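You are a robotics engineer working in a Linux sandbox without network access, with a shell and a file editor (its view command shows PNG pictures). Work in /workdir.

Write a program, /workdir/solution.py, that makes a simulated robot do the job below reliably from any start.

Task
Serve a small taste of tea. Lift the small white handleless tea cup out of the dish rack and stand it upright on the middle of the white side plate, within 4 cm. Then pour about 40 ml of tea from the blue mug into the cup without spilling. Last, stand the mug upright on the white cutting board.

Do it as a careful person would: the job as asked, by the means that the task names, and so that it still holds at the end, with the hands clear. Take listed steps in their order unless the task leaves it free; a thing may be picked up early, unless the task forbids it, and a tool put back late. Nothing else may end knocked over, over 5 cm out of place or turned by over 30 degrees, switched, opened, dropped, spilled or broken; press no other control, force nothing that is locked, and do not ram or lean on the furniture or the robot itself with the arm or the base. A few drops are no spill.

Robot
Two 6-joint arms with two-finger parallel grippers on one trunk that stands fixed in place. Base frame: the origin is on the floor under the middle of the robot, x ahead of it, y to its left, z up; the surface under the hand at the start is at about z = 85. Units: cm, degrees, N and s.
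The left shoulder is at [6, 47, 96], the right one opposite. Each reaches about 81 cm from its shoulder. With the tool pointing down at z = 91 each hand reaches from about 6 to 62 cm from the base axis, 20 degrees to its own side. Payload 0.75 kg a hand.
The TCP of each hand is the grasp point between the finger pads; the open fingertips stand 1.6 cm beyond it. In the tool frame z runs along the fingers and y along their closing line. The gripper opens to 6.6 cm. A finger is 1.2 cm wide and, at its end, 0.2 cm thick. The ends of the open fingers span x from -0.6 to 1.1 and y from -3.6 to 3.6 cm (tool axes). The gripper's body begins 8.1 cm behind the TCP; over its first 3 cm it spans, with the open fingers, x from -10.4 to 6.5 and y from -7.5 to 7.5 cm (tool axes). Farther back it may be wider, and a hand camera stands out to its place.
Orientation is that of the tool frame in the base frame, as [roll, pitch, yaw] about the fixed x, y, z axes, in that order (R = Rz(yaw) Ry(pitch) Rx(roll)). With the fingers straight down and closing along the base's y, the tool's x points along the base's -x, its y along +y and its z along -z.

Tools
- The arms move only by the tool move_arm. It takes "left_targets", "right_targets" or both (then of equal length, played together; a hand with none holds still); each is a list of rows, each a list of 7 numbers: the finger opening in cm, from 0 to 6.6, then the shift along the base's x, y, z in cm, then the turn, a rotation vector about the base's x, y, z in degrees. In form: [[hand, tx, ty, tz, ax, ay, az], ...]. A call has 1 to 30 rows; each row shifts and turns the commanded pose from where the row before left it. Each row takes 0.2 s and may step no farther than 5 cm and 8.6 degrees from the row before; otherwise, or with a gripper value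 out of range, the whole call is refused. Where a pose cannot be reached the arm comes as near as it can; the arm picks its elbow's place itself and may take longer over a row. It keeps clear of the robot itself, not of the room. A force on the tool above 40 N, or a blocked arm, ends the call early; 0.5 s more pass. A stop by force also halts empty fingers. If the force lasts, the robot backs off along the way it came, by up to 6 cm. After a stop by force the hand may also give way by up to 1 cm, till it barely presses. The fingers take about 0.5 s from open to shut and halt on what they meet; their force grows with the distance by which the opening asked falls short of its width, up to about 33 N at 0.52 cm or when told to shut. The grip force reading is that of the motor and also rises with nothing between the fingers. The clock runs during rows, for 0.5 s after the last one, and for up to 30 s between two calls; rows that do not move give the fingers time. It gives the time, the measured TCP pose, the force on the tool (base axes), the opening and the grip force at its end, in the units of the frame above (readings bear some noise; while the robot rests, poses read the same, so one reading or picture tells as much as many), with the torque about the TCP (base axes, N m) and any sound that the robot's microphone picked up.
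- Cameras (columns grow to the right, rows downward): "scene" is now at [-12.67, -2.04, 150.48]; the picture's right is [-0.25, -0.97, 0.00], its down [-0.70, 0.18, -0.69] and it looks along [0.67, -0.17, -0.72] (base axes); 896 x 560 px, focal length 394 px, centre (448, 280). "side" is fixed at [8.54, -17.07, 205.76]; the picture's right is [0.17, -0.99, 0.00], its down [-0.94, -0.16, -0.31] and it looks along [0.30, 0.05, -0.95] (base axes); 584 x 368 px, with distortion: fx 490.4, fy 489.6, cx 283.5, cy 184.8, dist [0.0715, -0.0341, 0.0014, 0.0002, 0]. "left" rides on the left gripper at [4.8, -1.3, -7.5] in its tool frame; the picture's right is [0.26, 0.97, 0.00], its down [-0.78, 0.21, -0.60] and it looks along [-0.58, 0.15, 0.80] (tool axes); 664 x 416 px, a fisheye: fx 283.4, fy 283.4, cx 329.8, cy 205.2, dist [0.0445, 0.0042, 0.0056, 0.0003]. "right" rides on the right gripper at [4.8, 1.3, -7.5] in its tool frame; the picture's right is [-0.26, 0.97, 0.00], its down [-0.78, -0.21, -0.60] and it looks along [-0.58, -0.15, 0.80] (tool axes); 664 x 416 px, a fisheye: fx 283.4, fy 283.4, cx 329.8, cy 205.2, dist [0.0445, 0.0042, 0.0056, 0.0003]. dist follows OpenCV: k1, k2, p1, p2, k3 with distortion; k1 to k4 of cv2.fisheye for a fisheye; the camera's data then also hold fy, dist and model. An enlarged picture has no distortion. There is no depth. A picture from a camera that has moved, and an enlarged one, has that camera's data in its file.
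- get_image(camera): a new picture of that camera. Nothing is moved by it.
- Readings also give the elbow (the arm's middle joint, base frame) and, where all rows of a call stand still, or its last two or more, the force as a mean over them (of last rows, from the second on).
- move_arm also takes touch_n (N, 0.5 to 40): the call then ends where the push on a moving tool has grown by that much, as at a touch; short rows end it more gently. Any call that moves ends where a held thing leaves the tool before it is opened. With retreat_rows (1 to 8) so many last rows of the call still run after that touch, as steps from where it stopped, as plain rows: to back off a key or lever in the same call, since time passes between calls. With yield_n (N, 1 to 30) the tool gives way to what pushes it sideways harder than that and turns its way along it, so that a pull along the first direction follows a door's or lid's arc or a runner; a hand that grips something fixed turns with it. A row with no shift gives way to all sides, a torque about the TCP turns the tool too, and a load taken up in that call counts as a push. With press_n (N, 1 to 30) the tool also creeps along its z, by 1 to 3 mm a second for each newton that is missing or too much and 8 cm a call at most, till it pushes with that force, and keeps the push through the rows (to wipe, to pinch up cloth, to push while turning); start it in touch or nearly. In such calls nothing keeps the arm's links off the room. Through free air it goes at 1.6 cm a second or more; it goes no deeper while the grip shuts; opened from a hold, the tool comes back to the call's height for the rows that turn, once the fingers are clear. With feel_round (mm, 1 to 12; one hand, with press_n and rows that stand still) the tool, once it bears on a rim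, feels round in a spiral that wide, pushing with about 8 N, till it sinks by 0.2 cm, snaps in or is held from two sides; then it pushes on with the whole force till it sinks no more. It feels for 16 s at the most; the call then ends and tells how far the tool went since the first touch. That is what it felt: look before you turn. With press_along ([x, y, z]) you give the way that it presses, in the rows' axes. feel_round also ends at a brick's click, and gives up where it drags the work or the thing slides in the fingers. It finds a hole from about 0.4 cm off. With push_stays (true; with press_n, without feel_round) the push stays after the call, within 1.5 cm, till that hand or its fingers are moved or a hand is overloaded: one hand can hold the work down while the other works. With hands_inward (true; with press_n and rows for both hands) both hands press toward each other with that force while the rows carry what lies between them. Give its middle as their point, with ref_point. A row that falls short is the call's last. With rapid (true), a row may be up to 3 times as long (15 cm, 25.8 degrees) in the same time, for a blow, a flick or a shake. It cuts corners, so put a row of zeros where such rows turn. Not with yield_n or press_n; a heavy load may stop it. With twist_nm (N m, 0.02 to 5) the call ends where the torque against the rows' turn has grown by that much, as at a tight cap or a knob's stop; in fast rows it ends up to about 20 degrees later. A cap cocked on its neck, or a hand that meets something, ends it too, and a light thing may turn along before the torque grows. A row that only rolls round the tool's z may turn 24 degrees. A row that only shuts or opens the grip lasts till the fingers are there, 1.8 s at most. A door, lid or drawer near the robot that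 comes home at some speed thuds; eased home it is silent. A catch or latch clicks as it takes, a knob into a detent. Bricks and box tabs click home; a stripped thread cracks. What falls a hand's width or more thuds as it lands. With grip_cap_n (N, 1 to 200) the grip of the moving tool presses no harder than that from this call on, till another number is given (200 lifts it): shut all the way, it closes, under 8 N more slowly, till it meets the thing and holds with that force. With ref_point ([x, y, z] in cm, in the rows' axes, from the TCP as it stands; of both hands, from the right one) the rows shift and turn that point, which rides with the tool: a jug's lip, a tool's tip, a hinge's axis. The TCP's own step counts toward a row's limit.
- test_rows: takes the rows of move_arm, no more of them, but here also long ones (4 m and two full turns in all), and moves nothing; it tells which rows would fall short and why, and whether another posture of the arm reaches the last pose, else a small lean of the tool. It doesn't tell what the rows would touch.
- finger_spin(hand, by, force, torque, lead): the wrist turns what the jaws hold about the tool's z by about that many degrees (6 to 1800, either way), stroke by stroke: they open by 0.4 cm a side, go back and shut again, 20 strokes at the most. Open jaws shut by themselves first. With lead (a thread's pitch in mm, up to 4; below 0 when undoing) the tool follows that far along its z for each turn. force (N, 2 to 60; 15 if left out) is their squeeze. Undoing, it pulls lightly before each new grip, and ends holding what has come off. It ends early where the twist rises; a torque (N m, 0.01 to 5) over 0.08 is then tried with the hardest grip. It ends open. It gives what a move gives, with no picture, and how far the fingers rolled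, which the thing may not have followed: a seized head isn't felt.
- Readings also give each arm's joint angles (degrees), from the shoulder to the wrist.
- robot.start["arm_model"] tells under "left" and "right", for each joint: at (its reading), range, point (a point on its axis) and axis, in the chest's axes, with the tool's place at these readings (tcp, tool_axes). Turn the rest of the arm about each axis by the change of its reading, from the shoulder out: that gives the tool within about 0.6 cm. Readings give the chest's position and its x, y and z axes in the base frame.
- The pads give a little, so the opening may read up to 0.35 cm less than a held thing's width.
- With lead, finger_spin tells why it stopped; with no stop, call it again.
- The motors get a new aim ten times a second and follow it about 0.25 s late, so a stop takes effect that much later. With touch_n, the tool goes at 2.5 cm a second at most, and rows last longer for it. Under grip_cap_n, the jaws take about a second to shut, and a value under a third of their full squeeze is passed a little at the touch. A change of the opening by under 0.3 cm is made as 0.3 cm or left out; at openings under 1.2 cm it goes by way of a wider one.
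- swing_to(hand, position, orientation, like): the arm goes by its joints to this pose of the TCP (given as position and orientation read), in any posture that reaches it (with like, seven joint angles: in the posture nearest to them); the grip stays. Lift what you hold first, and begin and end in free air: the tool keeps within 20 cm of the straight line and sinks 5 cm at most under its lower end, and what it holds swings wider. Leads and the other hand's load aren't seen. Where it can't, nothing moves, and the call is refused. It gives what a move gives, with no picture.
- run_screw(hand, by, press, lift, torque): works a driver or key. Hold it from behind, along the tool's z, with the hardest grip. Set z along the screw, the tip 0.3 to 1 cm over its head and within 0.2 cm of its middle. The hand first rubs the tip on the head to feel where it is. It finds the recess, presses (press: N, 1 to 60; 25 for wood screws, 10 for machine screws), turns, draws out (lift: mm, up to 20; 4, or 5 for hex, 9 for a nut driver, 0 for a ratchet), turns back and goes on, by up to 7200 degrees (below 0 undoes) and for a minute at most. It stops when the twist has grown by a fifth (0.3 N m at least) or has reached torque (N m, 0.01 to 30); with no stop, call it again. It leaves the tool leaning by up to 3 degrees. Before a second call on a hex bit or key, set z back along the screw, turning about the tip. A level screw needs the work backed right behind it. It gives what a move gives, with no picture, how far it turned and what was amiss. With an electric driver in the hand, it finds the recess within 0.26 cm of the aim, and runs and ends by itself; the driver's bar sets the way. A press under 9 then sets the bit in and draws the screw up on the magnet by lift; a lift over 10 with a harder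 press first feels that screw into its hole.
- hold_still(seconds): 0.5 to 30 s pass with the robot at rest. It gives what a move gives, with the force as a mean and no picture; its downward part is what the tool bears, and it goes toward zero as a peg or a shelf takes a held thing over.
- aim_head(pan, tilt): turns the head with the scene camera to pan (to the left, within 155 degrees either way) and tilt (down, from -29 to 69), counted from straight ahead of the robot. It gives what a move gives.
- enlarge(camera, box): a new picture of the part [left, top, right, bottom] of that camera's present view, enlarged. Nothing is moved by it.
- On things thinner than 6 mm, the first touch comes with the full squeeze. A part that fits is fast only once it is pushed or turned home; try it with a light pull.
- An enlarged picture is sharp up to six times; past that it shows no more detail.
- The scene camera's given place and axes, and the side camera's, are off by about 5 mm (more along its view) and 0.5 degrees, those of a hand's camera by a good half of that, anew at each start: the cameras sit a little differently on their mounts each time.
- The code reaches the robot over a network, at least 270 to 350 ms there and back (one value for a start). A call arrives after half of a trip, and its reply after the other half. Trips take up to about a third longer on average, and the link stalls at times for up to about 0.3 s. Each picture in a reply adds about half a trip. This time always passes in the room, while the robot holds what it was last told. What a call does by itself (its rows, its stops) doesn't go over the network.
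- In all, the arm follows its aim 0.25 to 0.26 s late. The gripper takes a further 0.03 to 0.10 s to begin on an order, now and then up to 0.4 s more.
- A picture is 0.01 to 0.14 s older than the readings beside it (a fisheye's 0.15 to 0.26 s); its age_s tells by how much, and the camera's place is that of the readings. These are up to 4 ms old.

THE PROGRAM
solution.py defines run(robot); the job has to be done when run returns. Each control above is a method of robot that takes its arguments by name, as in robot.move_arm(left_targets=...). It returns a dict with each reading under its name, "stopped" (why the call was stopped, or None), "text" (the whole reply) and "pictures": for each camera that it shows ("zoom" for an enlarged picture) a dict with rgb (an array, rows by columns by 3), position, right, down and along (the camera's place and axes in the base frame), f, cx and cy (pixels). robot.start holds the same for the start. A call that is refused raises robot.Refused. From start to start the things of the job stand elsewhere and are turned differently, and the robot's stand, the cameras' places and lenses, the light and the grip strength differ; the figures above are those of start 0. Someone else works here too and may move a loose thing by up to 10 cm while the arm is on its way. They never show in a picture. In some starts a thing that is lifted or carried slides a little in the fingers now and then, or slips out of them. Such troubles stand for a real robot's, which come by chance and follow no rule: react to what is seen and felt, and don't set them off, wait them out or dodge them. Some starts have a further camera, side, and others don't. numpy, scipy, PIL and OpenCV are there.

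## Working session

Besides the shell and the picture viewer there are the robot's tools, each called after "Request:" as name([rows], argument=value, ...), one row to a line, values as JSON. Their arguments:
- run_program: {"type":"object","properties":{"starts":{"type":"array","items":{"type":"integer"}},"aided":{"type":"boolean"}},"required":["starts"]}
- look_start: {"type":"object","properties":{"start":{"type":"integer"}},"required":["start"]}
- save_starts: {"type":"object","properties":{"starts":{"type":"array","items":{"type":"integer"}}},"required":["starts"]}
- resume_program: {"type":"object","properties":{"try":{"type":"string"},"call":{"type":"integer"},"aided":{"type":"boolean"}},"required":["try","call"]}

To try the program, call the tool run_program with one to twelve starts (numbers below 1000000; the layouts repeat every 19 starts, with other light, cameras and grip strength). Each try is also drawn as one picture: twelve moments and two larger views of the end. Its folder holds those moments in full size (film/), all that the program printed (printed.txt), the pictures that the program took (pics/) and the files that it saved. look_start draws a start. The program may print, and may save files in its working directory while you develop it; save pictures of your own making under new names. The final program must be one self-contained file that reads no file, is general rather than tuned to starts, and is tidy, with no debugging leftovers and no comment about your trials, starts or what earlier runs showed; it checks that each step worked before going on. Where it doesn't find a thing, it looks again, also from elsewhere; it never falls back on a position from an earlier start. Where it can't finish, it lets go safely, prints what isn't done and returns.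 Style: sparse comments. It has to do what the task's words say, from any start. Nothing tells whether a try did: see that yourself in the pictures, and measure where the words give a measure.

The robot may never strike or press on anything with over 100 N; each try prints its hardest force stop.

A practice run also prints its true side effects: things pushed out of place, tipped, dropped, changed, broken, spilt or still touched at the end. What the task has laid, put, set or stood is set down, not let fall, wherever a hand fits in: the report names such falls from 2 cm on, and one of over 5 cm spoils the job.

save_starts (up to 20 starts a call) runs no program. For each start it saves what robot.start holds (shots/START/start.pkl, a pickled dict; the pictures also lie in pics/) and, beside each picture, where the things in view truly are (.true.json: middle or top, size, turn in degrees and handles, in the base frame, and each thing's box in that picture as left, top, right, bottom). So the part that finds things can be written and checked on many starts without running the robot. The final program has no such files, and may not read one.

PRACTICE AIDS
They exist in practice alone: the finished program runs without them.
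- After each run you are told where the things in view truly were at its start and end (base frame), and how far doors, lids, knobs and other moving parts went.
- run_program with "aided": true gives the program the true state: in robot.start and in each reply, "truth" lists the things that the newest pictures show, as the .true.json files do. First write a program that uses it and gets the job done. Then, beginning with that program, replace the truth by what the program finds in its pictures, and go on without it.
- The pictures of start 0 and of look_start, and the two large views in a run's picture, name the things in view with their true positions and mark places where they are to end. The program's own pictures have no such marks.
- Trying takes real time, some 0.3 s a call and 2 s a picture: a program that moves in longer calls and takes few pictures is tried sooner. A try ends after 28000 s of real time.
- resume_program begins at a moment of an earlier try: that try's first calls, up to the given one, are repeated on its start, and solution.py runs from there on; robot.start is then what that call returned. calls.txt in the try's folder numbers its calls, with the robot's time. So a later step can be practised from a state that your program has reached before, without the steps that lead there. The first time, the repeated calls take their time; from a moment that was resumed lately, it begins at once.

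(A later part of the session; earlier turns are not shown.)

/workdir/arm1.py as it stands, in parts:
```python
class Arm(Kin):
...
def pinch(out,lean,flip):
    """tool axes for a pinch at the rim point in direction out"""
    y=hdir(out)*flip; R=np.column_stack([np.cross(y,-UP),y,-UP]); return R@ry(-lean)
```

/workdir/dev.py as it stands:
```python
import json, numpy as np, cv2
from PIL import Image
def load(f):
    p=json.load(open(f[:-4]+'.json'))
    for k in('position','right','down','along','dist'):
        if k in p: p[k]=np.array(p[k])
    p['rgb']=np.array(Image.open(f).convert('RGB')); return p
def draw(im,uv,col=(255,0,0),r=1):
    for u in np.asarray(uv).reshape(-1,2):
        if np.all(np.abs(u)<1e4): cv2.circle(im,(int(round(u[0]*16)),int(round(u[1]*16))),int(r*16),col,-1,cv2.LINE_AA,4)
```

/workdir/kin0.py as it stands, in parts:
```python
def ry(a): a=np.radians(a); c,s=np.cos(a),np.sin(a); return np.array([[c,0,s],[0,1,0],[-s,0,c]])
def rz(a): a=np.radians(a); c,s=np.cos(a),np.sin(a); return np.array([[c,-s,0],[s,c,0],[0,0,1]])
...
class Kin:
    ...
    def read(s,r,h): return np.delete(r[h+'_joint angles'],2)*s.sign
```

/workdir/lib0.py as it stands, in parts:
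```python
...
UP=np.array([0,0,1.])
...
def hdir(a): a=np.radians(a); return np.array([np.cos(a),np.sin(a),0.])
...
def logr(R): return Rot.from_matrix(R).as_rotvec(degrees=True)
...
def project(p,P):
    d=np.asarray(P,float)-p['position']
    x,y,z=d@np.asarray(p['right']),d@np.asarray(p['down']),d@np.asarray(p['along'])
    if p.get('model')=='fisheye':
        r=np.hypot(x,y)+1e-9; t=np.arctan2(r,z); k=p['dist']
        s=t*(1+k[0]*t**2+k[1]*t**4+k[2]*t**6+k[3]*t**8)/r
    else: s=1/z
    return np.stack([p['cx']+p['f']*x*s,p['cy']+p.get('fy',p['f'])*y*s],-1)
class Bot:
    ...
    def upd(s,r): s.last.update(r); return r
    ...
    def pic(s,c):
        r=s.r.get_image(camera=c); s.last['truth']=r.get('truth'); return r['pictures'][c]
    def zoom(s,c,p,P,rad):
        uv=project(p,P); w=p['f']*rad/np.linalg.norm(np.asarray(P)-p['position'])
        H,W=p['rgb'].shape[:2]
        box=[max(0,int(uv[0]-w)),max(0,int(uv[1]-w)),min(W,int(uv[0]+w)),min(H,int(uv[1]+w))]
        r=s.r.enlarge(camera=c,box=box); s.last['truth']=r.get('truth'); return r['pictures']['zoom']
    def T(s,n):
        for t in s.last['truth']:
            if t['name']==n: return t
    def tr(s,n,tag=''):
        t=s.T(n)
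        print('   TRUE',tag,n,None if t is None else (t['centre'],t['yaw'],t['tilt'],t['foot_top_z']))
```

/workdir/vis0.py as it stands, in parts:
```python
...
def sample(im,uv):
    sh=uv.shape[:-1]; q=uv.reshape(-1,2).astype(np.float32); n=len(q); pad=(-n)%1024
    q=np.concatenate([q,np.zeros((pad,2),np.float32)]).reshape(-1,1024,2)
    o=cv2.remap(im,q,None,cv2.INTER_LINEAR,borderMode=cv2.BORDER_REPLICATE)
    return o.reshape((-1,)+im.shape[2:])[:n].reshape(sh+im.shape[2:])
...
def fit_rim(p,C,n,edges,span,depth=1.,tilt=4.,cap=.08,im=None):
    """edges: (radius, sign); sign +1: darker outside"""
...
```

Request:
run_program(starts=[0,1,2,3,4,5,6,7,8,9,10,11], aided=true)

```text
start 0: the program ran to its end; ended at 6 s after 6 calls; force stops 0; side effects: none; picture: runs/012_start0/film.png
truly, at the start (base frame, cm): small tea cup middle [58.0, -7.8, 93.2], turned -90.0 degrees; side plate top [35.0, 9.1, 85.6], turned 176.0 degrees; mug middle [32.2, -12.5, 89.7], turned 132.0 degrees; board top [38.1, -39.7, 86.1], turned -94.0 degrees; beaded rice bowl middle [62.1, -16.3, 123.6], turned -60.0 degrees; plastic board middle [38.1, -39.7, 85.5], turned -94.0 degrees; dish rack middle [63.0, -4.3, 106.0], turned -90.0 degrees; beaded rice bowl middle [60.3, -17.8, 92.8], turned -90.0 degrees
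truly, at the end (base frame, cm): small tea cup middle [58.0, -7.8, 93.2], turned -90.0 degrees; side plate top [35.0, 9.1, 85.6], turned 176.0 degrees; mug middle [32.2, -12.5, 89.7], turned 132.0 degrees; board top [38.1, -39.7, 86.1], turned -94.0 degrees; plastic board middle [38.1, -39.7, 85.5], turned -94.0 degrees
 t=2.5 right at [ 23.94 -49.8  109.83] err [-0.06  0.2  -0.17] [-0.4  0.1  0. ] gain [1. 1.] q [ -8 -33 113   0 100  -9] open 6.6

start 1: the program ran to its end; ended at 6 s after 6 calls; force stops 0; side effects: none; picture: runs/012_start1/film.png
truly, at the start (base frame, cm): small tea cup middle [58.0, -2.8, 93.2], turned -90.0 degrees; side plate top [37.9, 15.4, 85.6], turned 179.0 degrees; mug middle [38.6, -3.5, 89.7], turned 166.0 degrees; board top [37.0, -31.0, 86.1], turned -90.0 degrees; beaded rice bowl middle [62.1, -11.3, 123.6], turned -60.0 degrees; plastic board middle [37.0, -31.0, 85.5], turned -90.0 degrees; beaded rice bowl middle [60.3, -12.8, 92.8], turned -90.0 degrees; dish rack middle [63.0, 0.7, 106.0], turned -90.0 degrees
truly, at the end (base frame, cm): small tea cup middle [58.0, -2.8, 93.2], turned -90.0 degrees; side plate top [37.9, 15.4, 85.6], turned 179.0 degrees; mug middle [38.6, -3.5, 89.7], turned 166.0 degrees; board top [37.0, -31.0, 86.1], turned -90.0 degrees; plastic board middle [37.0, -31.0, 85.5], turned -90.0 degrees; scrubbing brush middle [63.0, -52.7, 89.2], turned -90.0 degrees
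 t=2.5 right at [ 24.01 -50.03 109.9 ] err [ 0.01 -0.03 -0.1 ] [-0.3  0.2  0. ] gain [1. 1.] q [ -9 -33 112   0 101  -9] open 6.6

start 2: the program ran to its end; ended at 6 s after 6 calls; force stops 0; side effects: none; picture: runs/012_start2/film.png
truly, at the start (base frame, cm): small tea cup middle [58.0, -7.8, 93.2], turned -90.0 degrees; side plate top [37.8, 11.8, 85.6], turned 86.0 degrees; mug middle [40.0, -22.4, 89.7], turned 88.0 degrees; board top [40.5, -45.6, 86.1], turned 4.0 degrees; beaded rice bowl middle [62.1, -16.3, 123.6], turned -60.0 degrees; dish rack middle [63.0, -4.2, 106.0], turned -90.0 degrees; beaded rice bowl middle [60.3, -17.8, 92.8], turned -90.0 degrees; cream soup bowl middle [60.2, 1.5, 97.8], turned -90.0 degrees; plastic board middle [40.5, -45.6, 85.5], turned 4.0 degrees; cream soup bowl middle [60.2, 1.4, 96.4], turned -90.0 degrees; cream soup bowl middle [60.2, 1.5, 95.1], turned -90.0 degrees; cream soup bowl middle [60.3, 1.5, 93.7], turned -90.0 degrees
truly, at the end (base frame, cm): small tea cup middle [58.0, -7.8, 93.2], turned -90.0 degrees; side plate top [37.8, 11.8, 85.6], turned 86.0 degrees; mug middle [40.0, -22.4, 89.7], turned 88.0 degrees; board top [40.5, -45.6, 86.1], turned 4.0 degrees; plastic board middle [40.5, -45.6, 85.5], turned 4.0 degrees
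 t=2.5 right at [ 23.72 -49.86 110.  ] err [-0.28  0.14  0.  ] [-0.1  0.4  0. ] gain [1. 1.] q [ -9 -33 112   0 101  -9] open 6.59

start 3: the program ran to its end; ended at 7 s after 6 calls; force stops 0; side effects: none; picture: runs/012_start3/film.png
truly, at the start (base frame, cm): small tea cup middle [58.0, -7.8, 93.2], turned -90.0 degrees; side plate top [36.0, 11.3, 85.6], turned 24.0 degrees; mug middle [44.3, -10.0, 89.7], turned 76.0 degrees; board top [41.6, -43.6, 86.1], turned -82.0 degrees; beaded rice bowl middle [62.1, -16.3, 123.6], turned -60.0 degrees; dish rack middle [63.0, -4.3, 106.0], turned -90.0 degrees; beaded rice bowl middle [60.3, -17.8, 92.8], turned -90.0 degrees; cream soup bowl middle [60.2, 1.5, 97.8], turned -90.0 degrees; cream soup bowl middle [60.2, 1.4, 96.4], turned -90.0 degrees; plastic board middle [41.6, -43.6, 85.5], turned -82.0 degrees; cream soup bowl middle [60.2, 1.5, 95.1], turned -90.0 degrees; cream soup bowl middle [60.3, 1.5, 93.7], turned -90.0 degrees; side plate middle [36.0, 11.3, 86.0], turned 24.0 degrees; cream soup bowl middle [60.3, 1.5, 92.4], turned -90.0 degrees
truly, at the end (base frame, cm): small tea cup middle [58.0, -7.8, 93.2], turned -90.0 degrees; side plate top [36.0, 11.3, 85.6], turned 24.0 degrees; mug middle [44.3, -10.0, 89.7], turned 76.0 degrees; board top [41.6, -43.6, 86.1], turned -82.0 degrees; plastic board middle [41.6, -43.6, 85.5], turned -82.0 degrees
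 t=2.7 right at [ 23.76 -49.94 109.95] err [-0.24  0.06 -0.05] [-0.2  0.3 -0.1] gain [1. 1.] q [ -9 -33 112   0 101  -9] open 6.59

start 4: the program ran to its end; ended at 7 s after 6 calls; force stops 0; side effects: none; picture: runs/012_start4/film.png
truly, at the start (base frame, cm): small tea cup middle [58.0, -2.8, 93.2], turned -90.0 degrees; side plate top [35.9, 23.6, 85.6], turned 72.0 degrees; mug middle [33.6, -1.6, 89.7], turned -42.0 degrees; board top [40.5, -36.7, 86.1], turned -3.0 degrees; beaded rice bowl middle [62.1, -11.3, 123.6], turned -60.0 degrees; plastic board middle [40.5, -36.7, 85.5], turned -3.0 degrees; dish rack middle [63.0, 0.8, 106.0], turned -90.0 degrees; beaded rice bowl middle [60.3, -12.8, 92.8], turned -90.0 degrees; side plate middle [35.9, 23.6, 86.0], turned 72.0 degrees; cream soup bowl middle [60.2, 6.5, 97.8], turned -90.0 degrees; cream soup bowl middle [60.2, 6.4, 96.4], turned -90.0 degrees
truly, at the end (base frame, cm): small tea cup middle [58.0, -2.8, 93.2], turned -90.0 degrees; side plate top [35.9, 23.6, 85.6], turned 72.0 degrees; mug middle [33.6, -1.6, 89.7], turned -42.0 degrees; board top [40.5, -36.7, 86.1], turned -3.0 degrees; plastic board middle [40.5, -36.7, 85.5], turned -3.0 degrees; side plate middle [35.9, 23.6, 86.0], turned 72.0 degrees; scrubbing brush middle [63.0, -52.7, 89.2], turned -90.0 degrees
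 t=2.7 right at [ 24.05 -50.13 109.72] err [ 0.05 -0.13 -0.28] [-0.3  0.1 -0.2] gain [1. 1.] q [-10 -33 113   0 100  -9] open 6.6

start 5: the program ran to its end; ended at 6 s after 6 calls; force stops 0; side effects: none; picture: runs/012_start5/film.png
truly, at the start (base frame, cm): small tea cup middle [58.0, -2.8, 93.2], turned -90.0 degrees; side plate top [34.7, 20.8, 85.6], turned 79.0 degrees; mug middle [36.2, -3.8, 89.7], turned -47.0 degrees; board top [38.0, -40.1, 86.1], turned -108.0 degrees; beaded rice bowl middle [62.1, -11.3, 123.6], turned -60.0 degrees; plastic board middle [38.0, -40.1, 85.5], turned -108.0 degrees; beaded rice bowl middle [60.3, -12.8, 92.8], turned -90.0 degrees; dish rack middle [63.0, 0.8, 106.0], turned -90.0 degrees; side plate middle [34.7, 20.8, 86.0], turned 79.0 degrees
truly, at the end (base frame, cm): small tea cup middle [58.0, -2.8, 93.2], turned -90.0 degrees; side plate top [34.7, 20.8, 85.6], turned 79.0 degrees; mug middle [36.2, -3.8, 89.7], turned -47.0 degrees; board top [38.0, -40.1, 86.1], turned -108.0 degrees; plastic board middle [38.0, -40.1, 85.5], turned -108.0 degrees; side plate middle [34.7, 20.8, 86.0], turned 79.0 degrees; scrubbing brush middle [63.0, -52.7, 89.2], turned -90.0 degrees
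 t=2.5 right at [ 23.96 -50.11 109.86] err [-0.04 -0.11 -0.14] [-0.2  0.4  0. ] gain [1. 1.] q [-10 -33 112   0 101 -10] open 6.6

start 6: the program ran to its end; ended at 7 s after 6 calls; force stops 0; side effects: none; picture: runs/012_start6/film.png
truly, at the start (base frame, cm): small tea cup middle [58.0, -2.8, 93.2], turned -90.0 degrees; side plate top [35.9, 15.2, 85.6], turned 16.0 degrees; mug middle [41.8, -7.1, 89.7], turned -91.0 degrees; board top [41.0, -42.2, 86.1], turned 105.0 degrees; beaded rice bowl middle [62.1, -11.3, 123.6], turned -60.0 degrees; dish rack middle [63.0, 0.7, 106.0], turned -90.0 degrees; beaded rice bowl middle [60.3, -12.8, 92.8], turned -90.0 degrees; side plate middle [35.9, 15.2, 86.0], turned 16.0 degrees
truly, at the end (base frame, cm): small tea cup middle [58.0, -2.8, 93.2], turned -90.0 degrees; side plate top [35.9, 15.2, 85.6], turned 16.0 degrees; mug middle [41.8, -7.1, 89.7], turned -91.0 degrees; board top [41.0, -42.2, 86.1], turned 105.0 degrees; plastic board middle [41.0, -42.2, 85.5], turned 105.0 degrees; scrubbing brush middle [63.0, -52.7, 89.2], turned -90.0 degrees
 t=2.9 right at [ 24.04 -50.14 109.86] err [ 0.04 -0.14 -0.14] [-0.3  0.1  0. ] gain [1. 1.] q [-10 -33 112   0 100 -10] open 6.59

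start 7: the program ran to its end; ended at 7 s after 6 calls; force stops 0; side effects: none; picture: runs/012_start7/film.png
truly, at the start (base frame, cm): small tea cup middle [58.0, -2.8, 93.2], turned -90.0 degrees; side plate top [37.8, 17.5, 85.6], turned -84.0 degrees; mug middle [42.9, -14.4, 89.7], turned 36.0 degrees; board top [40.8, -34.4, 86.1], turned -174.0 degrees; beaded rice bowl middle [62.1, -11.3, 123.6], turned -60.0 degrees; dish rack middle [63.0, 0.8, 106.0], turned -90.0 degrees; plastic board middle [40.8, -34.4, 85.5], turned -174.0 degrees; beaded rice bowl middle [60.3, -12.8, 92.8], turned -90.0 degrees; side plate middle [37.8, 17.5, 86.0], turned -84.0 degrees; cream soup bowl middle [60.2, 6.5, 97.8], turned -90.0 degrees; cream soup bowl middle [60.2, 6.4, 96.4], turned -90.0 degrees
truly, at the end (base frame, cm): small tea cup middle [58.0, -2.8, 93.2], turned -90.0 degrees; side plate top [37.8, 17.5, 85.6], turned -84.0 degrees; mug middle [42.9, -14.4, 89.7], turned 36.0 degrees; board top [40.8, -34.4, 86.1], turned -174.0 degrees; plastic board middle [40.8, -34.4, 85.5], turned -174.0 degrees; side plate middle [37.8, 17.5, 86.0], turned -84.0 degrees; scrubbing brush middle [63.0, -52.7, 89.2], turned -90.0 degrees
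 t=2.9 right at [ 23.78 -50.28 109.86] err [-0.22 -0.28 -0.14] [-0.2  0.2 -0.1] gain [1. 1.] q [-10 -33 113   0 101 -10] open 6.59

start 8: the program ran to its end; ended at 10 s after 7 calls; force stops 0; side effects: none; picture: runs/012_start8/film.png
truly, at the start (base frame, cm): small tea cup middle [58.0, -2.8, 93.2], turned -90.0 degrees; side plate top [34.7, 23.2, 85.6], turned 101.0 degrees; mug middle [38.7, -3.8, 89.7], turned -122.0 degrees; board top [47.4, -39.8, 86.1], turned 88.0 degrees; side plate middle [34.7, 23.2, 86.0], turned 101.0 degrees; beaded rice bowl middle [62.1, -11.3, 123.6], turned -60.0 degrees; dish rack middle [63.0, 0.8, 106.0], turned -90.0 degrees; cream soup bowl middle [60.2, 6.5, 97.8], turned -90.0 degrees; cream soup bowl middle [60.2, 6.4, 96.4], turned -90.0 degrees; cream soup bowl middle [60.2, 6.5, 95.1], turned -90.0 degrees; cream soup bowl middle [60.3, 6.5, 93.7], turned -90.0 degrees; cream soup bowl middle [60.3, 6.5, 92.4], turned -90.0 degrees; beaded rice bowl middle [60.3, -12.8, 92.8], turned -90.0 degrees
truly, at the end (base frame, cm): small tea cup middle [58.0, -2.8, 93.2], turned -90.0 degrees; side plate top [34.7, 23.2, 85.6], turned 101.0 degrees; mug middle [38.7, -3.8, 89.7], turned -122.0 degrees; board top [47.4, -39.8, 86.1], turned 88.0 degrees; plastic board middle [47.4, -39.8, 85.5], turned 88.0 degrees; side plate middle [34.7, 23.2, 86.0], turned 101.0 degrees; scrubbing brush middle [63.0, -52.7, 89.2], turned -90.0 degrees
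 t=3.0 right at [ 23.87 -50.24 109.74] err [-0.13 -0.24 -0.26] [-0.5  0.4 -0.3] gain [1. 1.] q [-10 -33 113   0 100 -10] open 6.59
 t=6.1 left at [ 26.05  46.8  114.93] err [ 0.05 -0.2  -0.07] [ 0.3 -0.1  0.1] gain [1. 1.] q [ -1 -27  99   0 108  -1] open 6.59

start 9: the program ran to its end; ended at 7 s after 6 calls; force stops 0; side effects: none; picture: runs/012_start9/film.png
truly, at the start (base frame, cm): small tea cup middle [58.0, -2.8, 93.2], turned -90.0 degrees; side plate top [38.8, 16.0, 85.6], turned 11.0 degrees; mug middle [40.8, -16.1, 89.7], turned -166.0 degrees; board top [39.5, -40.9, 86.1], turned 33.0 degrees; beaded rice bowl middle [62.1, -11.3, 123.6], turned -60.0 degrees; plastic board middle [39.5, -40.9, 85.5], turned 33.0 degrees; beaded rice bowl middle [60.3, -12.8, 92.8], turned -90.0 degrees; dish rack middle [63.0, 0.8, 106.0], turned -90.0 degrees
truly, at the end (base frame, cm): small tea cup middle [58.0, -2.8, 93.2], turned -90.0 degrees; side plate top [38.8, 16.0, 85.6], turned 11.0 degrees; mug middle [40.8, -16.1, 89.7], turned -166.0 degrees; board top [39.5, -40.9, 86.1], turned 33.0 degrees; plastic board middle [39.5, -40.9, 85.5], turned 33.0 degrees; scrubbing brush middle [63.0, -52.7, 89.2], turned -90.0 degrees
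 t=2.6 right at [ 23.76 -50.2  109.86] err [-0.24 -0.2  -0.14] [-0.4  0.4 -0.1] gain [1. 1.] q [-10 -33 112   0 101 -10] open 6.61

start 10: the program ran to its end; ended at 6 s after 6 calls; force stops 0; side effects: none; picture: runs/012_start10/film.png
truly, at the start (base frame, cm): small tea cup middle [58.0, -2.8, 93.2], turned -90.0 degrees; side plate top [36.8, 13.7, 85.6], turned -179.0 degrees; mug middle [45.3, -9.8, 89.7], turned 76.0 degrees; board top [41.8, -41.4, 86.1], turned -114.0 degrees; beaded rice bowl middle [62.1, -11.3, 123.6], turned -60.0 degrees; plastic board middle [41.8, -41.4, 85.5], turned -114.0 degrees; beaded rice bowl middle [60.3, -12.8, 92.8], turned -90.0 degrees; dish rack middle [63.0, 0.7, 106.0], turned -90.0 degrees
truly, at the end (base frame, cm): small tea cup middle [58.0, -2.8, 93.2], turned -90.0 degrees; side plate top [36.8, 13.7, 85.6], turned -179.0 degrees; mug middle [45.3, -9.8, 89.7], turned 76.0 degrees; board top [41.8, -41.4, 86.1], turned -114.0 degrees; plastic board middle [41.8, -41.4, 85.5], turned -114.0 degrees; scrubbing brush middle [63.0, -52.7, 89.2], turned -90.0 degrees
 t=2.5 right at [ 23.96 -50.13 109.72] err [-0.04 -0.13 -0.28] [-0.3  0.2 -0.2] gain [1. 1.] q [-10 -33 113   0 100  -9] open 6.6

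start 11: the program ran to its end; ended at 9 s after 7 calls; force stops 0; side effects: none; picture: runs/012_start11/film.png
truly, at the start (base frame, cm): small tea cup middle [58.0, -2.8, 93.2], turned -90.0 degrees; side plate top [37.2, 24.9, 85.6], turned 154.0 degrees; mug middle [34.2, 2.6, 89.7], turned 149.0 degrees; board top [34.7, -33.7, 86.1], turned 86.0 degrees; beaded rice bowl middle [62.1, -11.3, 123.6], turned -60.0 degrees; side plate middle [37.2, 24.9, 86.0], turned 154.0 degrees; dish rack middle [63.0, 0.8, 106.0], turned -90.0 degrees; cream soup bowl middle [60.2, 6.5, 97.8], turned -90.0 degrees; cream soup bowl middle [60.2, 6.4, 96.4], turned -90.0 degrees; cream soup bowl middle [60.2, 6.5, 95.1], turned -90.0 degrees; plastic board middle [34.7, -33.7, 85.5], turned 86.0 degrees; cream soup bowl middle [60.3, 6.5, 93.7], turned -90.0 degrees; cream soup bowl middle [60.3, 6.5, 92.4], turned -90.0 degrees; beaded rice bowl middle [60.3, -12.8, 92.8], turned -90.0 degrees
truly, at the end (base frame, cm): small tea cup middle [58.0, -2.8, 93.2], turned -90.0 degrees; side plate top [37.2, 24.9, 85.6], turned 154.0 degrees; mug middle [34.2, 2.6, 89.7], turned 149.0 degrees; board top [34.7, -33.7, 86.1], turned 86.0 degrees; plastic board middle [34.7, -33.7, 85.5], turned 86.0 degrees; side plate middle [37.2, 24.9, 86.0], turned 154.0 degrees; scrubbing brush middle [63.0, -52.7, 89.2], turned -90.0 degrees
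 t=2.9 right at [ 24.11 -49.99 109.74] err [ 0.11  0.01 -0.26] [-0.1  0.4  0.1] gain [1. 1.] q [ -9 -32 112   0 100  -9] open 6.6
 t=5.9 left at [ 26.01  47.02 114.96] err [ 0.01  0.02 -0.04] [0.4 0.  0.1] gain [1. 1.] q [  0 -27  99   0 108   0] open 6.6
```

```bash
cd /workdir; ls runs/012_start0 runs/012_start0/pics | tr '\n' ' '; python3 - <<'EOF'
from PIL import Image, ImageDraw
import glob
W=Image.new('RGB',(1800,720))
for k in range(12):
    fs=sorted(glob.glob(f'runs/012_start{k}/pics/*zoom.png'))
    im=Image.open(fs[0]).crop((215,0,681,560)).resize((300,360),Image.LANCZOS)
    W.paste(im,((k%6)*300,(k//6)*360))
W.save('pics/a.png')
EOF
```

```text
runs/012_start0: calls.txt film film.png pics printed.txt solution.py truth.json  runs/012_start0/pics: 000_left.json 000_left.png 000_right.json 000_right.png 000_scene.json 000_scene.png 000_side.json 000_side.png 003_scene.json 003_scene.png 004_zoom.json 004_zoom.png 005_zoom.json 005_zoom.png 006_zoom.json 006_zoom.png 
```

View /workdir/pics/a.png

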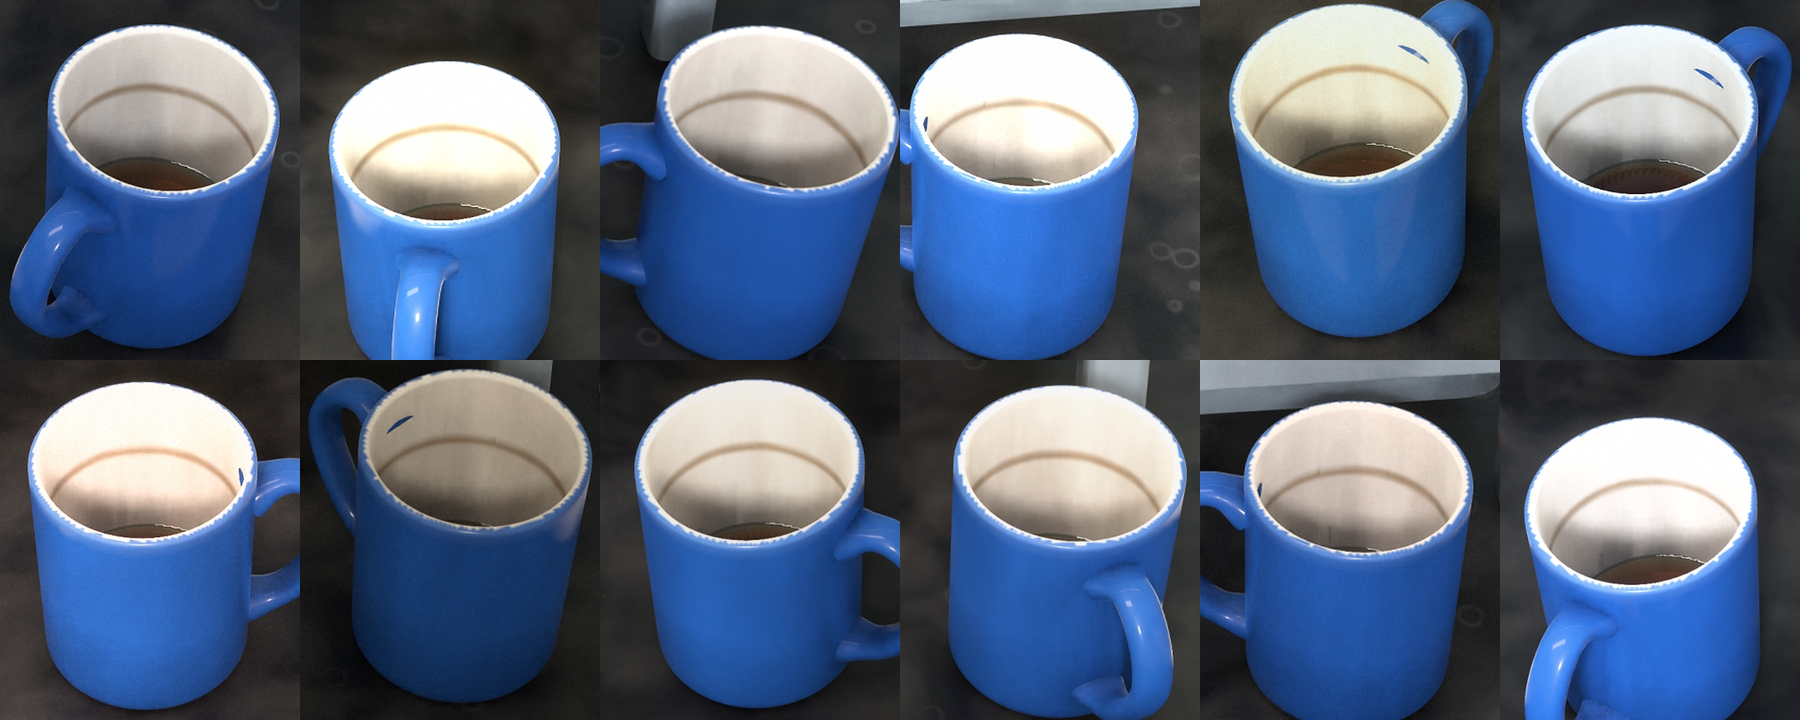

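```bash
cd /workdir; cat > t.py <<'EOF'
exec(open('lib0.py').read()+open('kin0.py').read()+open('vis0.py').read()+open('dev.py').read())
import glob
def blue(p):
    f=p['rgb'].astype(np.float32); return np.log((f[...,0]+25)/(f[...,2]+25))
def unroll(p,C,r,ds,az):
    v=C-p['position']; az=az+np.arctan2(v[1],v[0])
    X=C+r*np.stack([np.cos(az),np.sin(az),0*az],-1)[None]-ds[:,None,None]*UP
    return sample(p['rgb'],project(p,X))
rows=[];RR=[]
for k in range(12):
    fs=sorted(glob.glob(f'runs/012_start{k}/pics/*zoom.png')); T={t['name']:t for t in json.load(open(f'runs/012_start{k}/truth.json'))}
    m=np.array(T['mug']['centre'])-1.9*hdir(T['mug']['yaw']); m[2]=94.5; c=np.array(T['small tea cup']['centre']); c[2]=96.7
    p=load(fs[0]); C,n,q=fit_rim(p,m,UP,[(3.78,1)],1.5,3,.01,im=blue(p))
    s=(94.5-p['position'][2])/(C[2]-p['position'][2]); C=p['position']+(C-p['position'])*s; rm=3.78*s
    u=unroll(p,C,3.5,np.arange(0,9,.025),np.radians(np.arange(45,-45,-.3))).copy(); u[::40,:8]=(255,0,0); rows.append(u)
    p=load(fs[1]); o=[]
    for r,sg in((2.8,-1),(3.08,1)):
        D,n,q2=fit_rim(p,c,UP,[(r,sg)],1.5,3,.01); s=(96.7-p['position'][2])/(D[2]-p['position'][2]); o+=[r*s,q2]; D=p['position']+(D-p['position'])*s
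    print(k,'mug',C-m,round(rm,3),round(q,2),'cup',D-c,np.array(o).round(3)); RR.append([rm,o[0],o[2]])
print(np.median(RR,0).round(3).tolist(),np.std(RR,0).round(3).tolist())
Image.fromarray(np.vstack([np.hstack(rows[i:i+6]) for i in(0,6)])).save('pics/a.png')
EOF
python3 t.py
```

```text
0 mug [ 0.26 -0.2   0.  ] 3.799 0.81 cup [ 0.04 -0.34  0.  ] [2.76 0.98 3.08 0.87]
1 mug [-1.27  0.32  0.  ] 3.808 0.76 cup [-1.45  0.2   0.  ] [2.75 1.   3.06 0.93]
2 mug [ 0.08 -0.26  0.  ] 3.82 0.88 cup [ 0.15 -0.44  0.  ] [2.79 0.98 3.11 0.87]
3 mug [0.06 1.14 0.  ] 3.802 0.74 cup [-0.18  0.96  0.  ] [2.77 1.   3.08 0.88]
4 mug [ 1.11 -0.12  0.  ] 3.897 0.71 cup [ 1.18 -0.13  0.  ] [2.82 0.99 3.13 0.89]
5 mug [0.37 0.39 0.  ] 3.906 0.83 cup [ 0.7   0.75 -0.  ] [2.84 1.   3.16 0.94]
6 mug [0.46 0.29 0.  ] 3.806 0.9 cup [0.33 0.45 0.  ] [2.77 1.   3.08 0.91]
7 mug [ 1.02 -0.67  0.  ] 3.874 0.91 cup [ 1.23 -0.6   0.  ] [2.84 1.   3.16 0.9 ]
8 mug [ 0.58 -0.03  0.  ] 3.885 0.91 cup [1.01 0.   0.  ] [2.84 1.   3.16 0.92]
9 mug [ 0.14 -0.34  0.  ] 3.844 0.88 cup [ 0.27 -0.2   0.  ] [2.8  1.   3.12 0.93]
10 mug [-0.39  0.1   0.  ] 3.781 0.84 cup [-0.59 -0.25  0.  ] [2.76 1.   3.07 0.97]
11 mug [-1.17  0.14  0.  ] 3.772 0.69 cup [-1.69  0.2   0.  ] [2.72 1.   3.02 0.89]
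[3.814, 2.783, 3.099] [0.045, 0.039, 0.043]
```

View /workdir/pics/a.png

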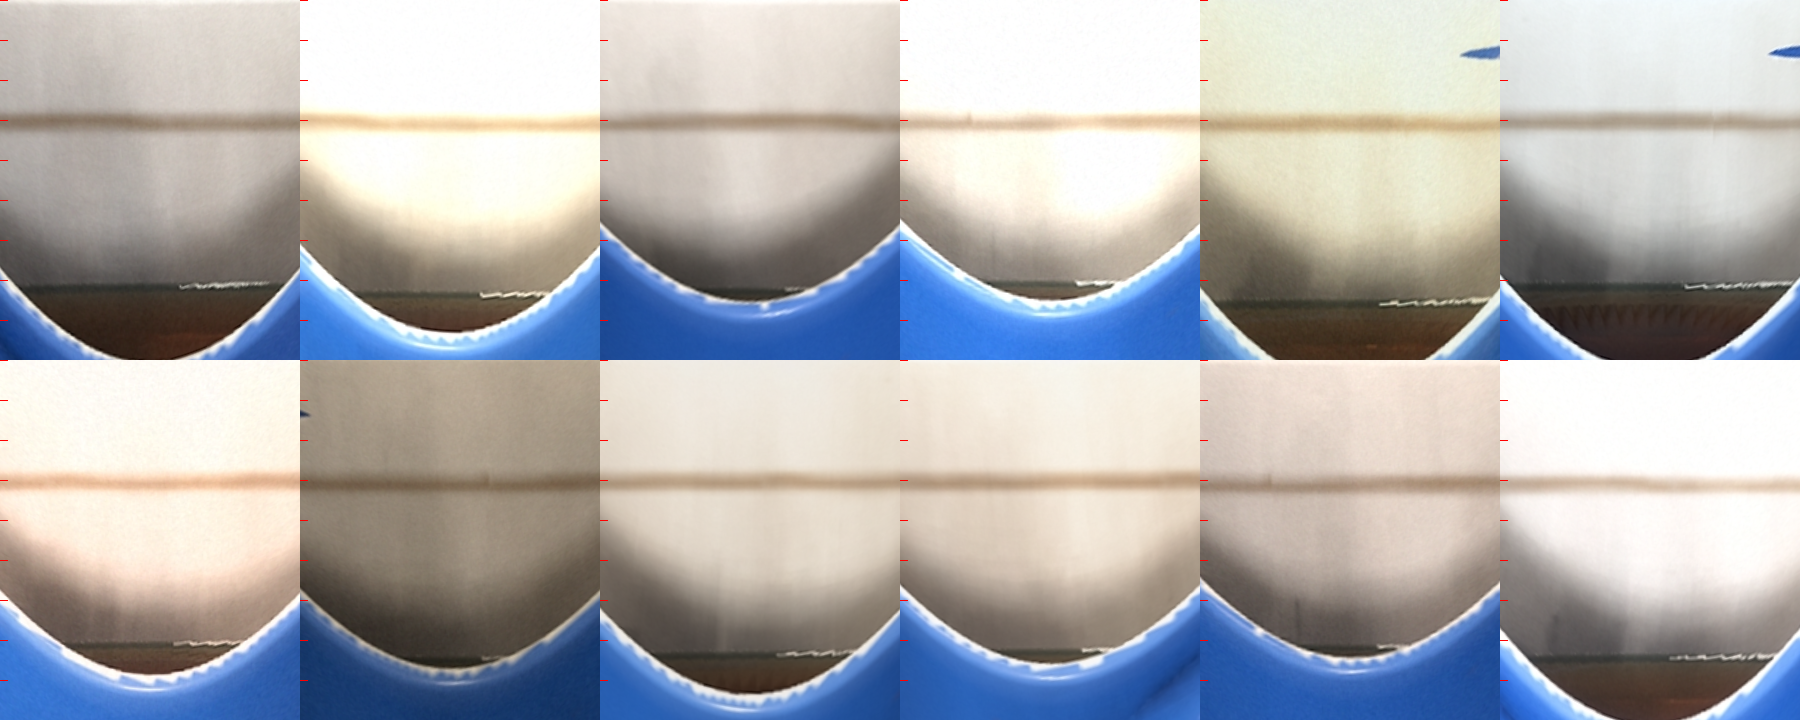

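```bash
cd /workdir; sed -n 78,86p runs/011_start0/calls.txt; cat > e9.py <<'EOF'
def run(robot):
    b=Bot(robot); B=Arm(b,'left'); B.grip=0
    p=b.pic('scene')
    c=np.array([35.6,8.9,92.6]); azp=105; cc=c+[.6,1.1,1.0]
    def pose(th,back,up):
        M=rz(azp)@ry(th); lip=cc-hdir(azp)*back+UP*up
        return lip+M@np.array([-7.45,0,-2.2]),M@pinch(180,0,-1)
    f=lambda th:pose(th,-AHEAD,GAP+(3.1+AHEAD)/np.tan(np.radians(th)))
    cur=pose(60,-.7,1.+3.8/np.tan(np.radians(60))); th=60
    for seg in PLAN:
        if seg=='p': b.zoom('scene',p,c+UP*.5,6); b.tr('mug',b.last['time']); continue
        if seg=='w': b.pic('left'); continue
        if not isinstance(seg,list): b.upd(robot.hold_still(seconds=seg)); continue
        rows=[]
        for t1,n,ease in seg:
            for i in range(1,n+1):
                u=i/n; u=u-ease*np.sin(2*np.pi*u)/(2*np.pi); P,R=f(th+(t1-th)*u)
                if t1==th==60: P=cur[0]+(P-cur[0])/(n+1-i)
                rows.append([0,*(P-cur[0]),*logr(R@cur[1].T)]); cur=P,R
            th=t1
        r=b.rows('left',rows); print(th,r['time'],B.pose[0]-cur[0],logr(B.pose[1]@cur[1].T),B.q)
EOF
cat > pour_run.sh <<'EOF'
(cat lib0.py kin0.py vis0.py arm1.py e9.py; echo "$1") > solution.py
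EOF
cat > pourpics.py <<'EOF'
import sys,glob
from PIL import Image, ImageDraw
rows=[]
for run in sys.argv[1:]:
    fs=sorted(glob.glob(f'runs/{run}_start*/pics/*zoom.png'))[-6:]
    rows.append((run,fs))
W=Image.new('RGB',(1800,290*len(rows)))
for j,(run,fs) in enumerate(rows):
    for k,f in enumerate(fs):
        W.paste(Image.open(f).crop((250,40,790,560)).resize((300,290),Image.LANCZOS),(k*300,j*290)); ImageDraw.Draw(W).text((k*300+3,j*290+3),run+' '+f[-12:-9],fill=(255,255,0))
W.save('pics/a.png')
EOF
sh pour_run.sh "AHEAD=0;GAP=1;PLAN=[[(60,8,1),(67,20,1)],4,'p',[(74,20,1)],'p',[(79,15,1)],'p','p','p',[(60,10,1)],2,'p']"
```

```text
78 129.1 s get_image
79 132.2 s move_arm
80 133.8 s move_arm
81 135.2 s move_arm
82 138.6 s move_arm
83 139.0 s get_image
84 141.0 s move_arm
85 141.3 s enlarge
86 143.6 s move_arm
```

Request:
resume_program(try="011_start0", call=83, aided=true)

```text
start 0: the program ran to its end; ended at 169 s after 13 calls; force stops 0; side effects: tea mug tipped; tea mug is still touched; picture: runs/013_start0/film.png
truly, at the start (base frame, cm): small tea cup middle [58.0, -7.8, 93.2], turned -90.0 degrees; side plate top [35.0, 9.1, 85.6], turned 176.0 degrees; mug middle [32.2, -12.5, 89.7], turned 132.0 degrees; board top [38.1, -39.7, 86.1], turned -94.0 degrees; beaded rice bowl middle [62.1, -16.3, 123.6], turned -60.0 degrees; plastic board middle [38.1, -39.7, 85.5], turned -94.0 degrees; dish rack middle [63.0, -4.3, 106.0], turned -90.0 degrees; beaded rice bowl middle [60.3, -17.8, 92.8], turned -90.0 degrees
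truly, at the end (base frame, cm): small tea cup middle [35.6, 8.9, 89.1], turned -65.0 degrees; side plate top [35.0, 9.1, 85.6], turned 176.0 degrees; mug middle [39.3, 4.1, 97.4], turned 19.0 degrees; board top [38.1, -39.7, 86.1], turned -94.0 degrees; side plate middle [35.0, 9.1, 86.0], turned 176.0 degrees; cream soup bowl middle [60.0, 1.4, 97.8], turned -90.0 degrees; cream soup bowl middle [60.0, 1.3, 96.4], turned -90.0 degrees; cream soup bowl middle [60.0, 1.4, 95.1], turned -90.0 degrees; cream soup bowl middle [60.1, 1.4, 93.7], turned -90.0 degrees; cream soup bowl middle [60.0, 1.4, 92.4], turned -90.0 degrees; dish rack middle [62.8, -4.4, 106.0], turned -90.0 degrees; plastic board middle [38.1, -39.7, 85.5], turned -94.0 degrees; beaded rice bowl middle [60.2, -17.9, 92.8], turned -90.0 degrees; patterned side plate middle [68.9, -7.1, 94.5], turned -99.0 degrees; beaded rice bowl middle [62.0, -16.4, 123.6], turned -60.0 degrees
67 146.1 [0.27 0.14 0.53] [-0.75 -0.31  0.5 ] [-41.6   7.5 112.4 -96.8  30.4  21.7]
   TRUE 151.0 mug ([39.3, 4.0, 97.2], 18.0, 68, [91.4, 102.9])
74 156.4 [0.19 0.09 0.76] [-0.58 -0.16  0.6 ] [ -40.4    7.4  116.9 -113.    35.9   37.8]
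   TRUE 156.4 mug ([39.0, 4.0, 97.7], 17.0, 74, [92.3, 103.2])
79 160.9 [0.16 0.18 1.36] [-1.17 -0.63  0.8 ] [ -39.4    7.3  120.  -122.3   41.8   47.3]
   TRUE 160.9 mug ([38.9, 4.2, 98.6], 17.0, 80, [93.5, 103.7])
   TRUE 160.9 mug ([38.9, 4.2, 98.6], 17.0, 80, [93.5, 103.6])
   TRUE 160.9 mug ([38.9, 4.2, 98.5], 17.0, 80, [93.5, 103.6])
60 165.6 [-0.06  0.43  0.78] [-1.01 -0.48  0.6 ] [-43.1   7.3 108.  -75.5  28.    0.2]
   TRUE 168.4 mug ([39.3, 4.1, 97.4], 19.0, 61, [91.4, 103.4])
```

```bash
cd /workdir; sh pour_run.sh "AHEAD=0;GAP=1;PLAN=[[(60,8,1),(67,20,1)],4,'p',[(82,8,1)],'p',[(60,7,1)],'p',2,'p']"
```

```text
(no output)
```

Request:
resume_program(try="011_start0", call=83, aided=true)

```text
start 0: the program ran to its end; ended at 161 s after 10 calls; force stops 0; side effects: tea mug tipped; tea mug is still touched; picture: runs/014_start0/film.png
truly, at the start (base frame, cm): small tea cup middle [58.0, -7.8, 93.2], turned -90.0 degrees; side plate top [35.0, 9.1, 85.6], turned 176.0 degrees; mug middle [32.2, -12.5, 89.7], turned 132.0 degrees; board top [38.1, -39.7, 86.1], turned -94.0 degrees; beaded rice bowl middle [62.1, -16.3, 123.6], turned -60.0 degrees; plastic board middle [38.1, -39.7, 85.5], turned -94.0 degrees; dish rack middle [63.0, -4.3, 106.0], turned -90.0 degrees; beaded rice bowl middle [60.3, -17.8, 92.8], turned -90.0 degrees
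truly, at the end (base frame, cm): small tea cup middle [35.6, 8.9, 89.1], turned -65.0 degrees; side plate top [35.0, 9.1, 85.6], turned 176.0 degrees; mug middle [39.3, 4.2, 97.3], turned 18.0 degrees; board top [38.1, -39.7, 86.1], turned -94.0 degrees; side plate middle [35.0, 9.1, 86.0], turned 176.0 degrees; cream soup bowl middle [60.0, 1.4, 97.8], turned -90.0 degrees; cream soup bowl middle [60.0, 1.3, 96.4], turned -90.0 degrees; cream soup bowl middle [60.0, 1.4, 95.1], turned -90.0 degrees; cream soup bowl middle [60.1, 1.4, 93.7], turned -90.0 degrees; cream soup bowl middle [60.0, 1.4, 92.4], turned -90.0 degrees; dish rack middle [62.8, -4.4, 106.0], turned -90.0 degrees; plastic board middle [38.1, -39.7, 85.5], turned -94.0 degrees; beaded rice bowl middle [60.2, -17.9, 92.8], turned -90.0 degrees; patterned side plate middle [68.9, -7.1, 94.5], turned -99.0 degrees; beaded rice bowl middle [62.0, -16.4, 123.6], turned -60.0 degrees
67 146.1 [0.28 0.14 0.53] [-0.75 -0.31  0.5 ] [-41.6   7.5 112.4 -96.8  30.4  21.7]
   TRUE 151.0 mug ([39.3, 4.0, 97.2], 18.0, 68, [91.4, 102.9])
82 154.1 [0.1  0.22 1.68] [-1.22 -0.85  0.79] [ -38.9    7.4  121.6 -126.2   45.4   51.4]
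   TRUE 154.1 mug ([38.8, 4.4, 99.0], 16.0, 83, [94.2, 103.9])
60 157.1 [-0.04  0.48  0.71] [-0.99 -0.17  0.4 ] [-42.9   7.4 107.9 -75.3  28.4   0.1]
   TRUE 157.1 mug ([39.2, 4.3, 97.1], 18.0, 61, [91.2, 103.1])
   TRUE 160.6 mug ([39.3, 4.2, 97.3], 18.0, 61, [91.4, 103.2])
```

```bash
cd /workdir; python3 pourpics.py 013 014
```

```text
(no output)
```

View /workdir/pics/a.png

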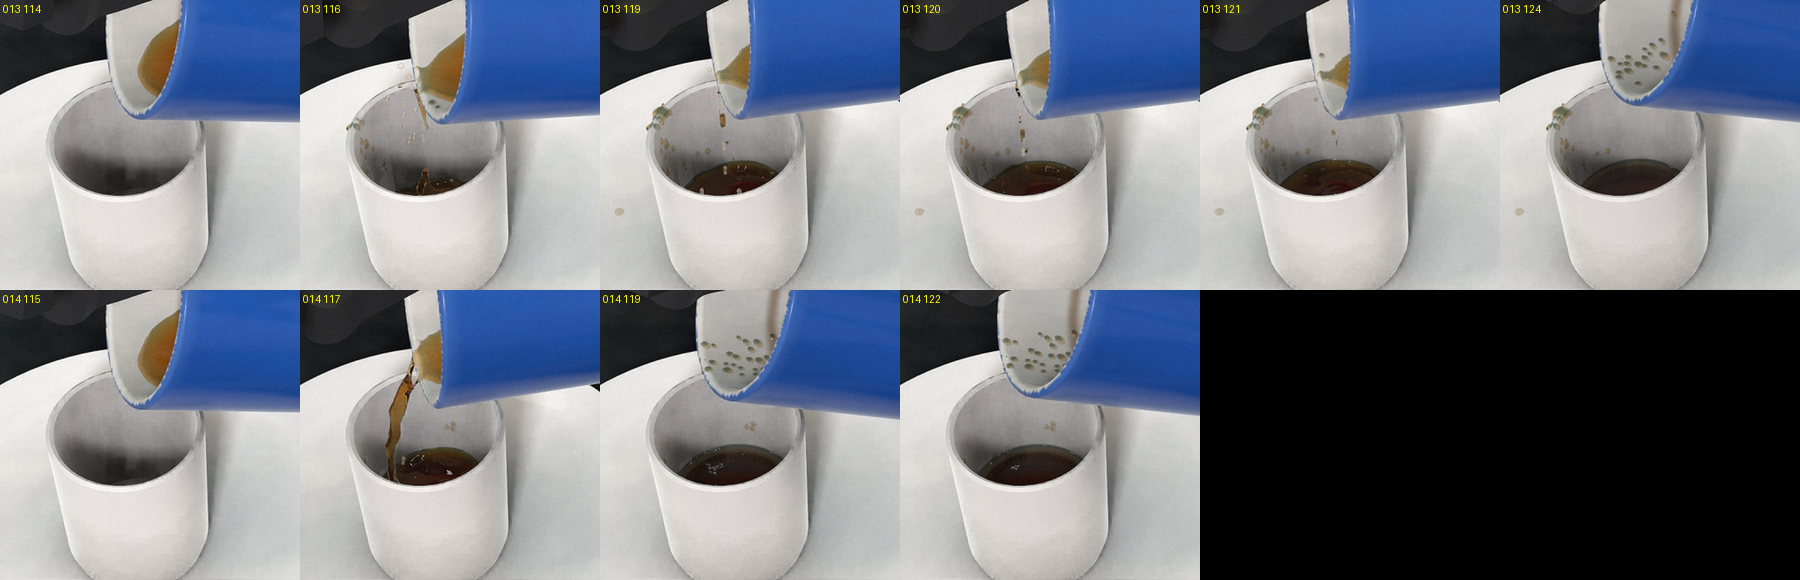

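```bash
cd /workdir; sh pour_run.sh "AHEAD=0;GAP=1;PLAN=[[(60,8,1),(64,12,1)],4,'p','w',[(80,7,1),(80,3,1),(60,7,1)],'p',2,'p']"
```

```text
(no output)
```

Request:
resume_program(try="011_start0", call=83, aided=true)

```text
start 0: the program ran to its end; ended at 159 s after 9 calls; force stops 0; side effects: tea mug tipped; tea mug is still touched; picture: runs/015_start0/film.png
truly, at the start (base frame, cm): small tea cup middle [58.0, -7.8, 93.2], turned -90.0 degrees; side plate top [35.0, 9.1, 85.6], turned 176.0 degrees; mug middle [32.2, -12.5, 89.7], turned 132.0 degrees; board top [38.1, -39.7, 86.1], turned -94.0 degrees; beaded rice bowl middle [62.1, -16.3, 123.6], turned -60.0 degrees; plastic board middle [38.1, -39.7, 85.5], turned -94.0 degrees; dish rack middle [63.0, -4.3, 106.0], turned -90.0 degrees; beaded rice bowl middle [60.3, -17.8, 92.8], turned -90.0 degrees
truly, at the end (base frame, cm): small tea cup middle [35.6, 8.9, 89.1], turned -65.0 degrees; side plate top [35.0, 9.1, 85.6], turned 176.0 degrees; mug middle [39.3, 4.1, 97.3], turned 18.0 degrees; board top [38.1, -39.7, 86.1], turned -94.0 degrees; side plate middle [35.0, 9.1, 86.0], turned 176.0 degrees; cream soup bowl middle [60.0, 1.4, 97.8], turned -90.0 degrees; cream soup bowl middle [60.0, 1.3, 96.4], turned -90.0 degrees; cream soup bowl middle [60.0, 1.4, 95.1], turned -90.0 degrees; cream soup bowl middle [60.1, 1.4, 93.7], turned -90.0 degrees; cream soup bowl middle [60.0, 1.4, 92.4], turned -90.0 degrees; dish rack middle [62.8, -4.4, 106.0], turned -90.0 degrees; plastic board middle [38.1, -39.7, 85.5], turned -94.0 degrees; beaded rice bowl middle [60.2, -17.9, 92.8], turned -90.0 degrees; patterned side plate middle [68.9, -7.1, 94.5],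 turned -99.0 degrees; beaded rice bowl middle [62.0, -16.4, 123.6], turned -60.0 degrees
64 144.5 [0.18 0.1  0.64] [-0.47 -0.54  0.3 ] [-42.4   7.6 110.  -86.9  28.8  12.1]
   TRUE 149.4 mug ([39.4, 4.0, 97.2], 18.0, 65, [91.4, 103.1])
60 154.7 [-0.05  0.44  0.64] [-0.94 -0.36  0.5 ] [-43.    7.4 108.1 -75.7  28.2   0.5]
   TRUE 154.7 mug ([39.3, 4.2, 97.1], 18.0, 61, [91.2, 103.1])
   TRUE 158.3 mug ([39.3, 4.1, 97.3], 18.0, 61, [91.3, 103.2])
```

```bash
cd /workdir; sh pour_run.sh "AHEAD=0;GAP=1;PLAN=[[(60,8,1),(64,12,1)],4,'p','w',[(84,8,1),(84,3,1),(60,7,1)],'p',2,'p']"
```

```text
(no output)
```

Request:
resume_program(try="011_start0", call=83, aided=true)

```text
start 0: the program ran to its end; ended at 159 s after 9 calls; force stops 0; side effects: tea mug tipped; tea mug is still touched; picture: runs/016_start0/film.png
truly, at the start (base frame, cm): small tea cup middle [58.0, -7.8, 93.2], turned -90.0 degrees; side plate top [35.0, 9.1, 85.6], turned 176.0 degrees; mug middle [32.2, -12.5, 89.7], turned 132.0 degrees; board top [38.1, -39.7, 86.1], turned -94.0 degrees; beaded rice bowl middle [62.1, -16.3, 123.6], turned -60.0 degrees; plastic board middle [38.1, -39.7, 85.5], turned -94.0 degrees; dish rack middle [63.0, -4.3, 106.0], turned -90.0 degrees; beaded rice bowl middle [60.3, -17.8, 92.8], turned -90.0 degrees
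truly, at the end (base frame, cm): small tea cup middle [35.6, 8.9, 89.1], turned -65.0 degrees; side plate top [35.0, 9.1, 85.6], turned 176.0 degrees; mug middle [39.4, 4.1, 97.4], turned 18.0 degrees; board top [38.1, -39.7, 86.1], turned -94.0 degrees; side plate middle [35.0, 9.1, 86.0], turned 176.0 degrees; cream soup bowl middle [60.0, 1.4, 97.8], turned -90.0 degrees; cream soup bowl middle [60.0, 1.3, 96.4], turned -90.0 degrees; cream soup bowl middle [60.0, 1.4, 95.1], turned -90.0 degrees; cream soup bowl middle [60.1, 1.4, 93.7], turned -90.0 degrees; cream soup bowl middle [60.0, 1.4, 92.4], turned -90.0 degrees; dish rack middle [62.8, -4.4, 106.0], turned -90.0 degrees; plastic board middle [38.1, -39.7, 85.5], turned -94.0 degrees; beaded rice bowl middle [60.2, -17.9, 92.8], turned -90.0 degrees; patterned side plate middle [68.9, -7.1, 94.5], turned -99.0 degrees; beaded rice bowl middle [62.0, -16.4, 123.6], turned -60.0 degrees
64 144.5 [0.23 0.09 0.73] [-0.4  -0.42  0.3 ] [-42.3   7.6 109.8 -86.3  28.9  11.3]
   TRUE 149.4 mug ([39.4, 4.0, 97.3], 18.0, 65, [91.4, 103.1])
60 155.0 [0.03 0.41 0.73] [-0.69 -0.5   0.4 ] [-43.1   7.5 107.7 -74.8  28.1  -0.2]
   TRUE 155.0 mug ([39.3, 4.2, 97.2], 18.0, 61, [91.3, 103.1])
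   TRUE 158.4 mug ([39.4, 4.1, 97.3], 18.0, 61, [91.4, 103.2])
```

```bash
cd /workdir; sh pour_run.sh "AHEAD=0;GAP=1;PLAN=[[(60,8,1),(64,12,1)],4,'p',[(77,7,1),(77,3,1),(60,7,1)],2,'p',[(70,15,1)],3,'p',[(83,6,1),(83,2,1),(60,7,1)],2,'p']"
```

```text
(no output)
```

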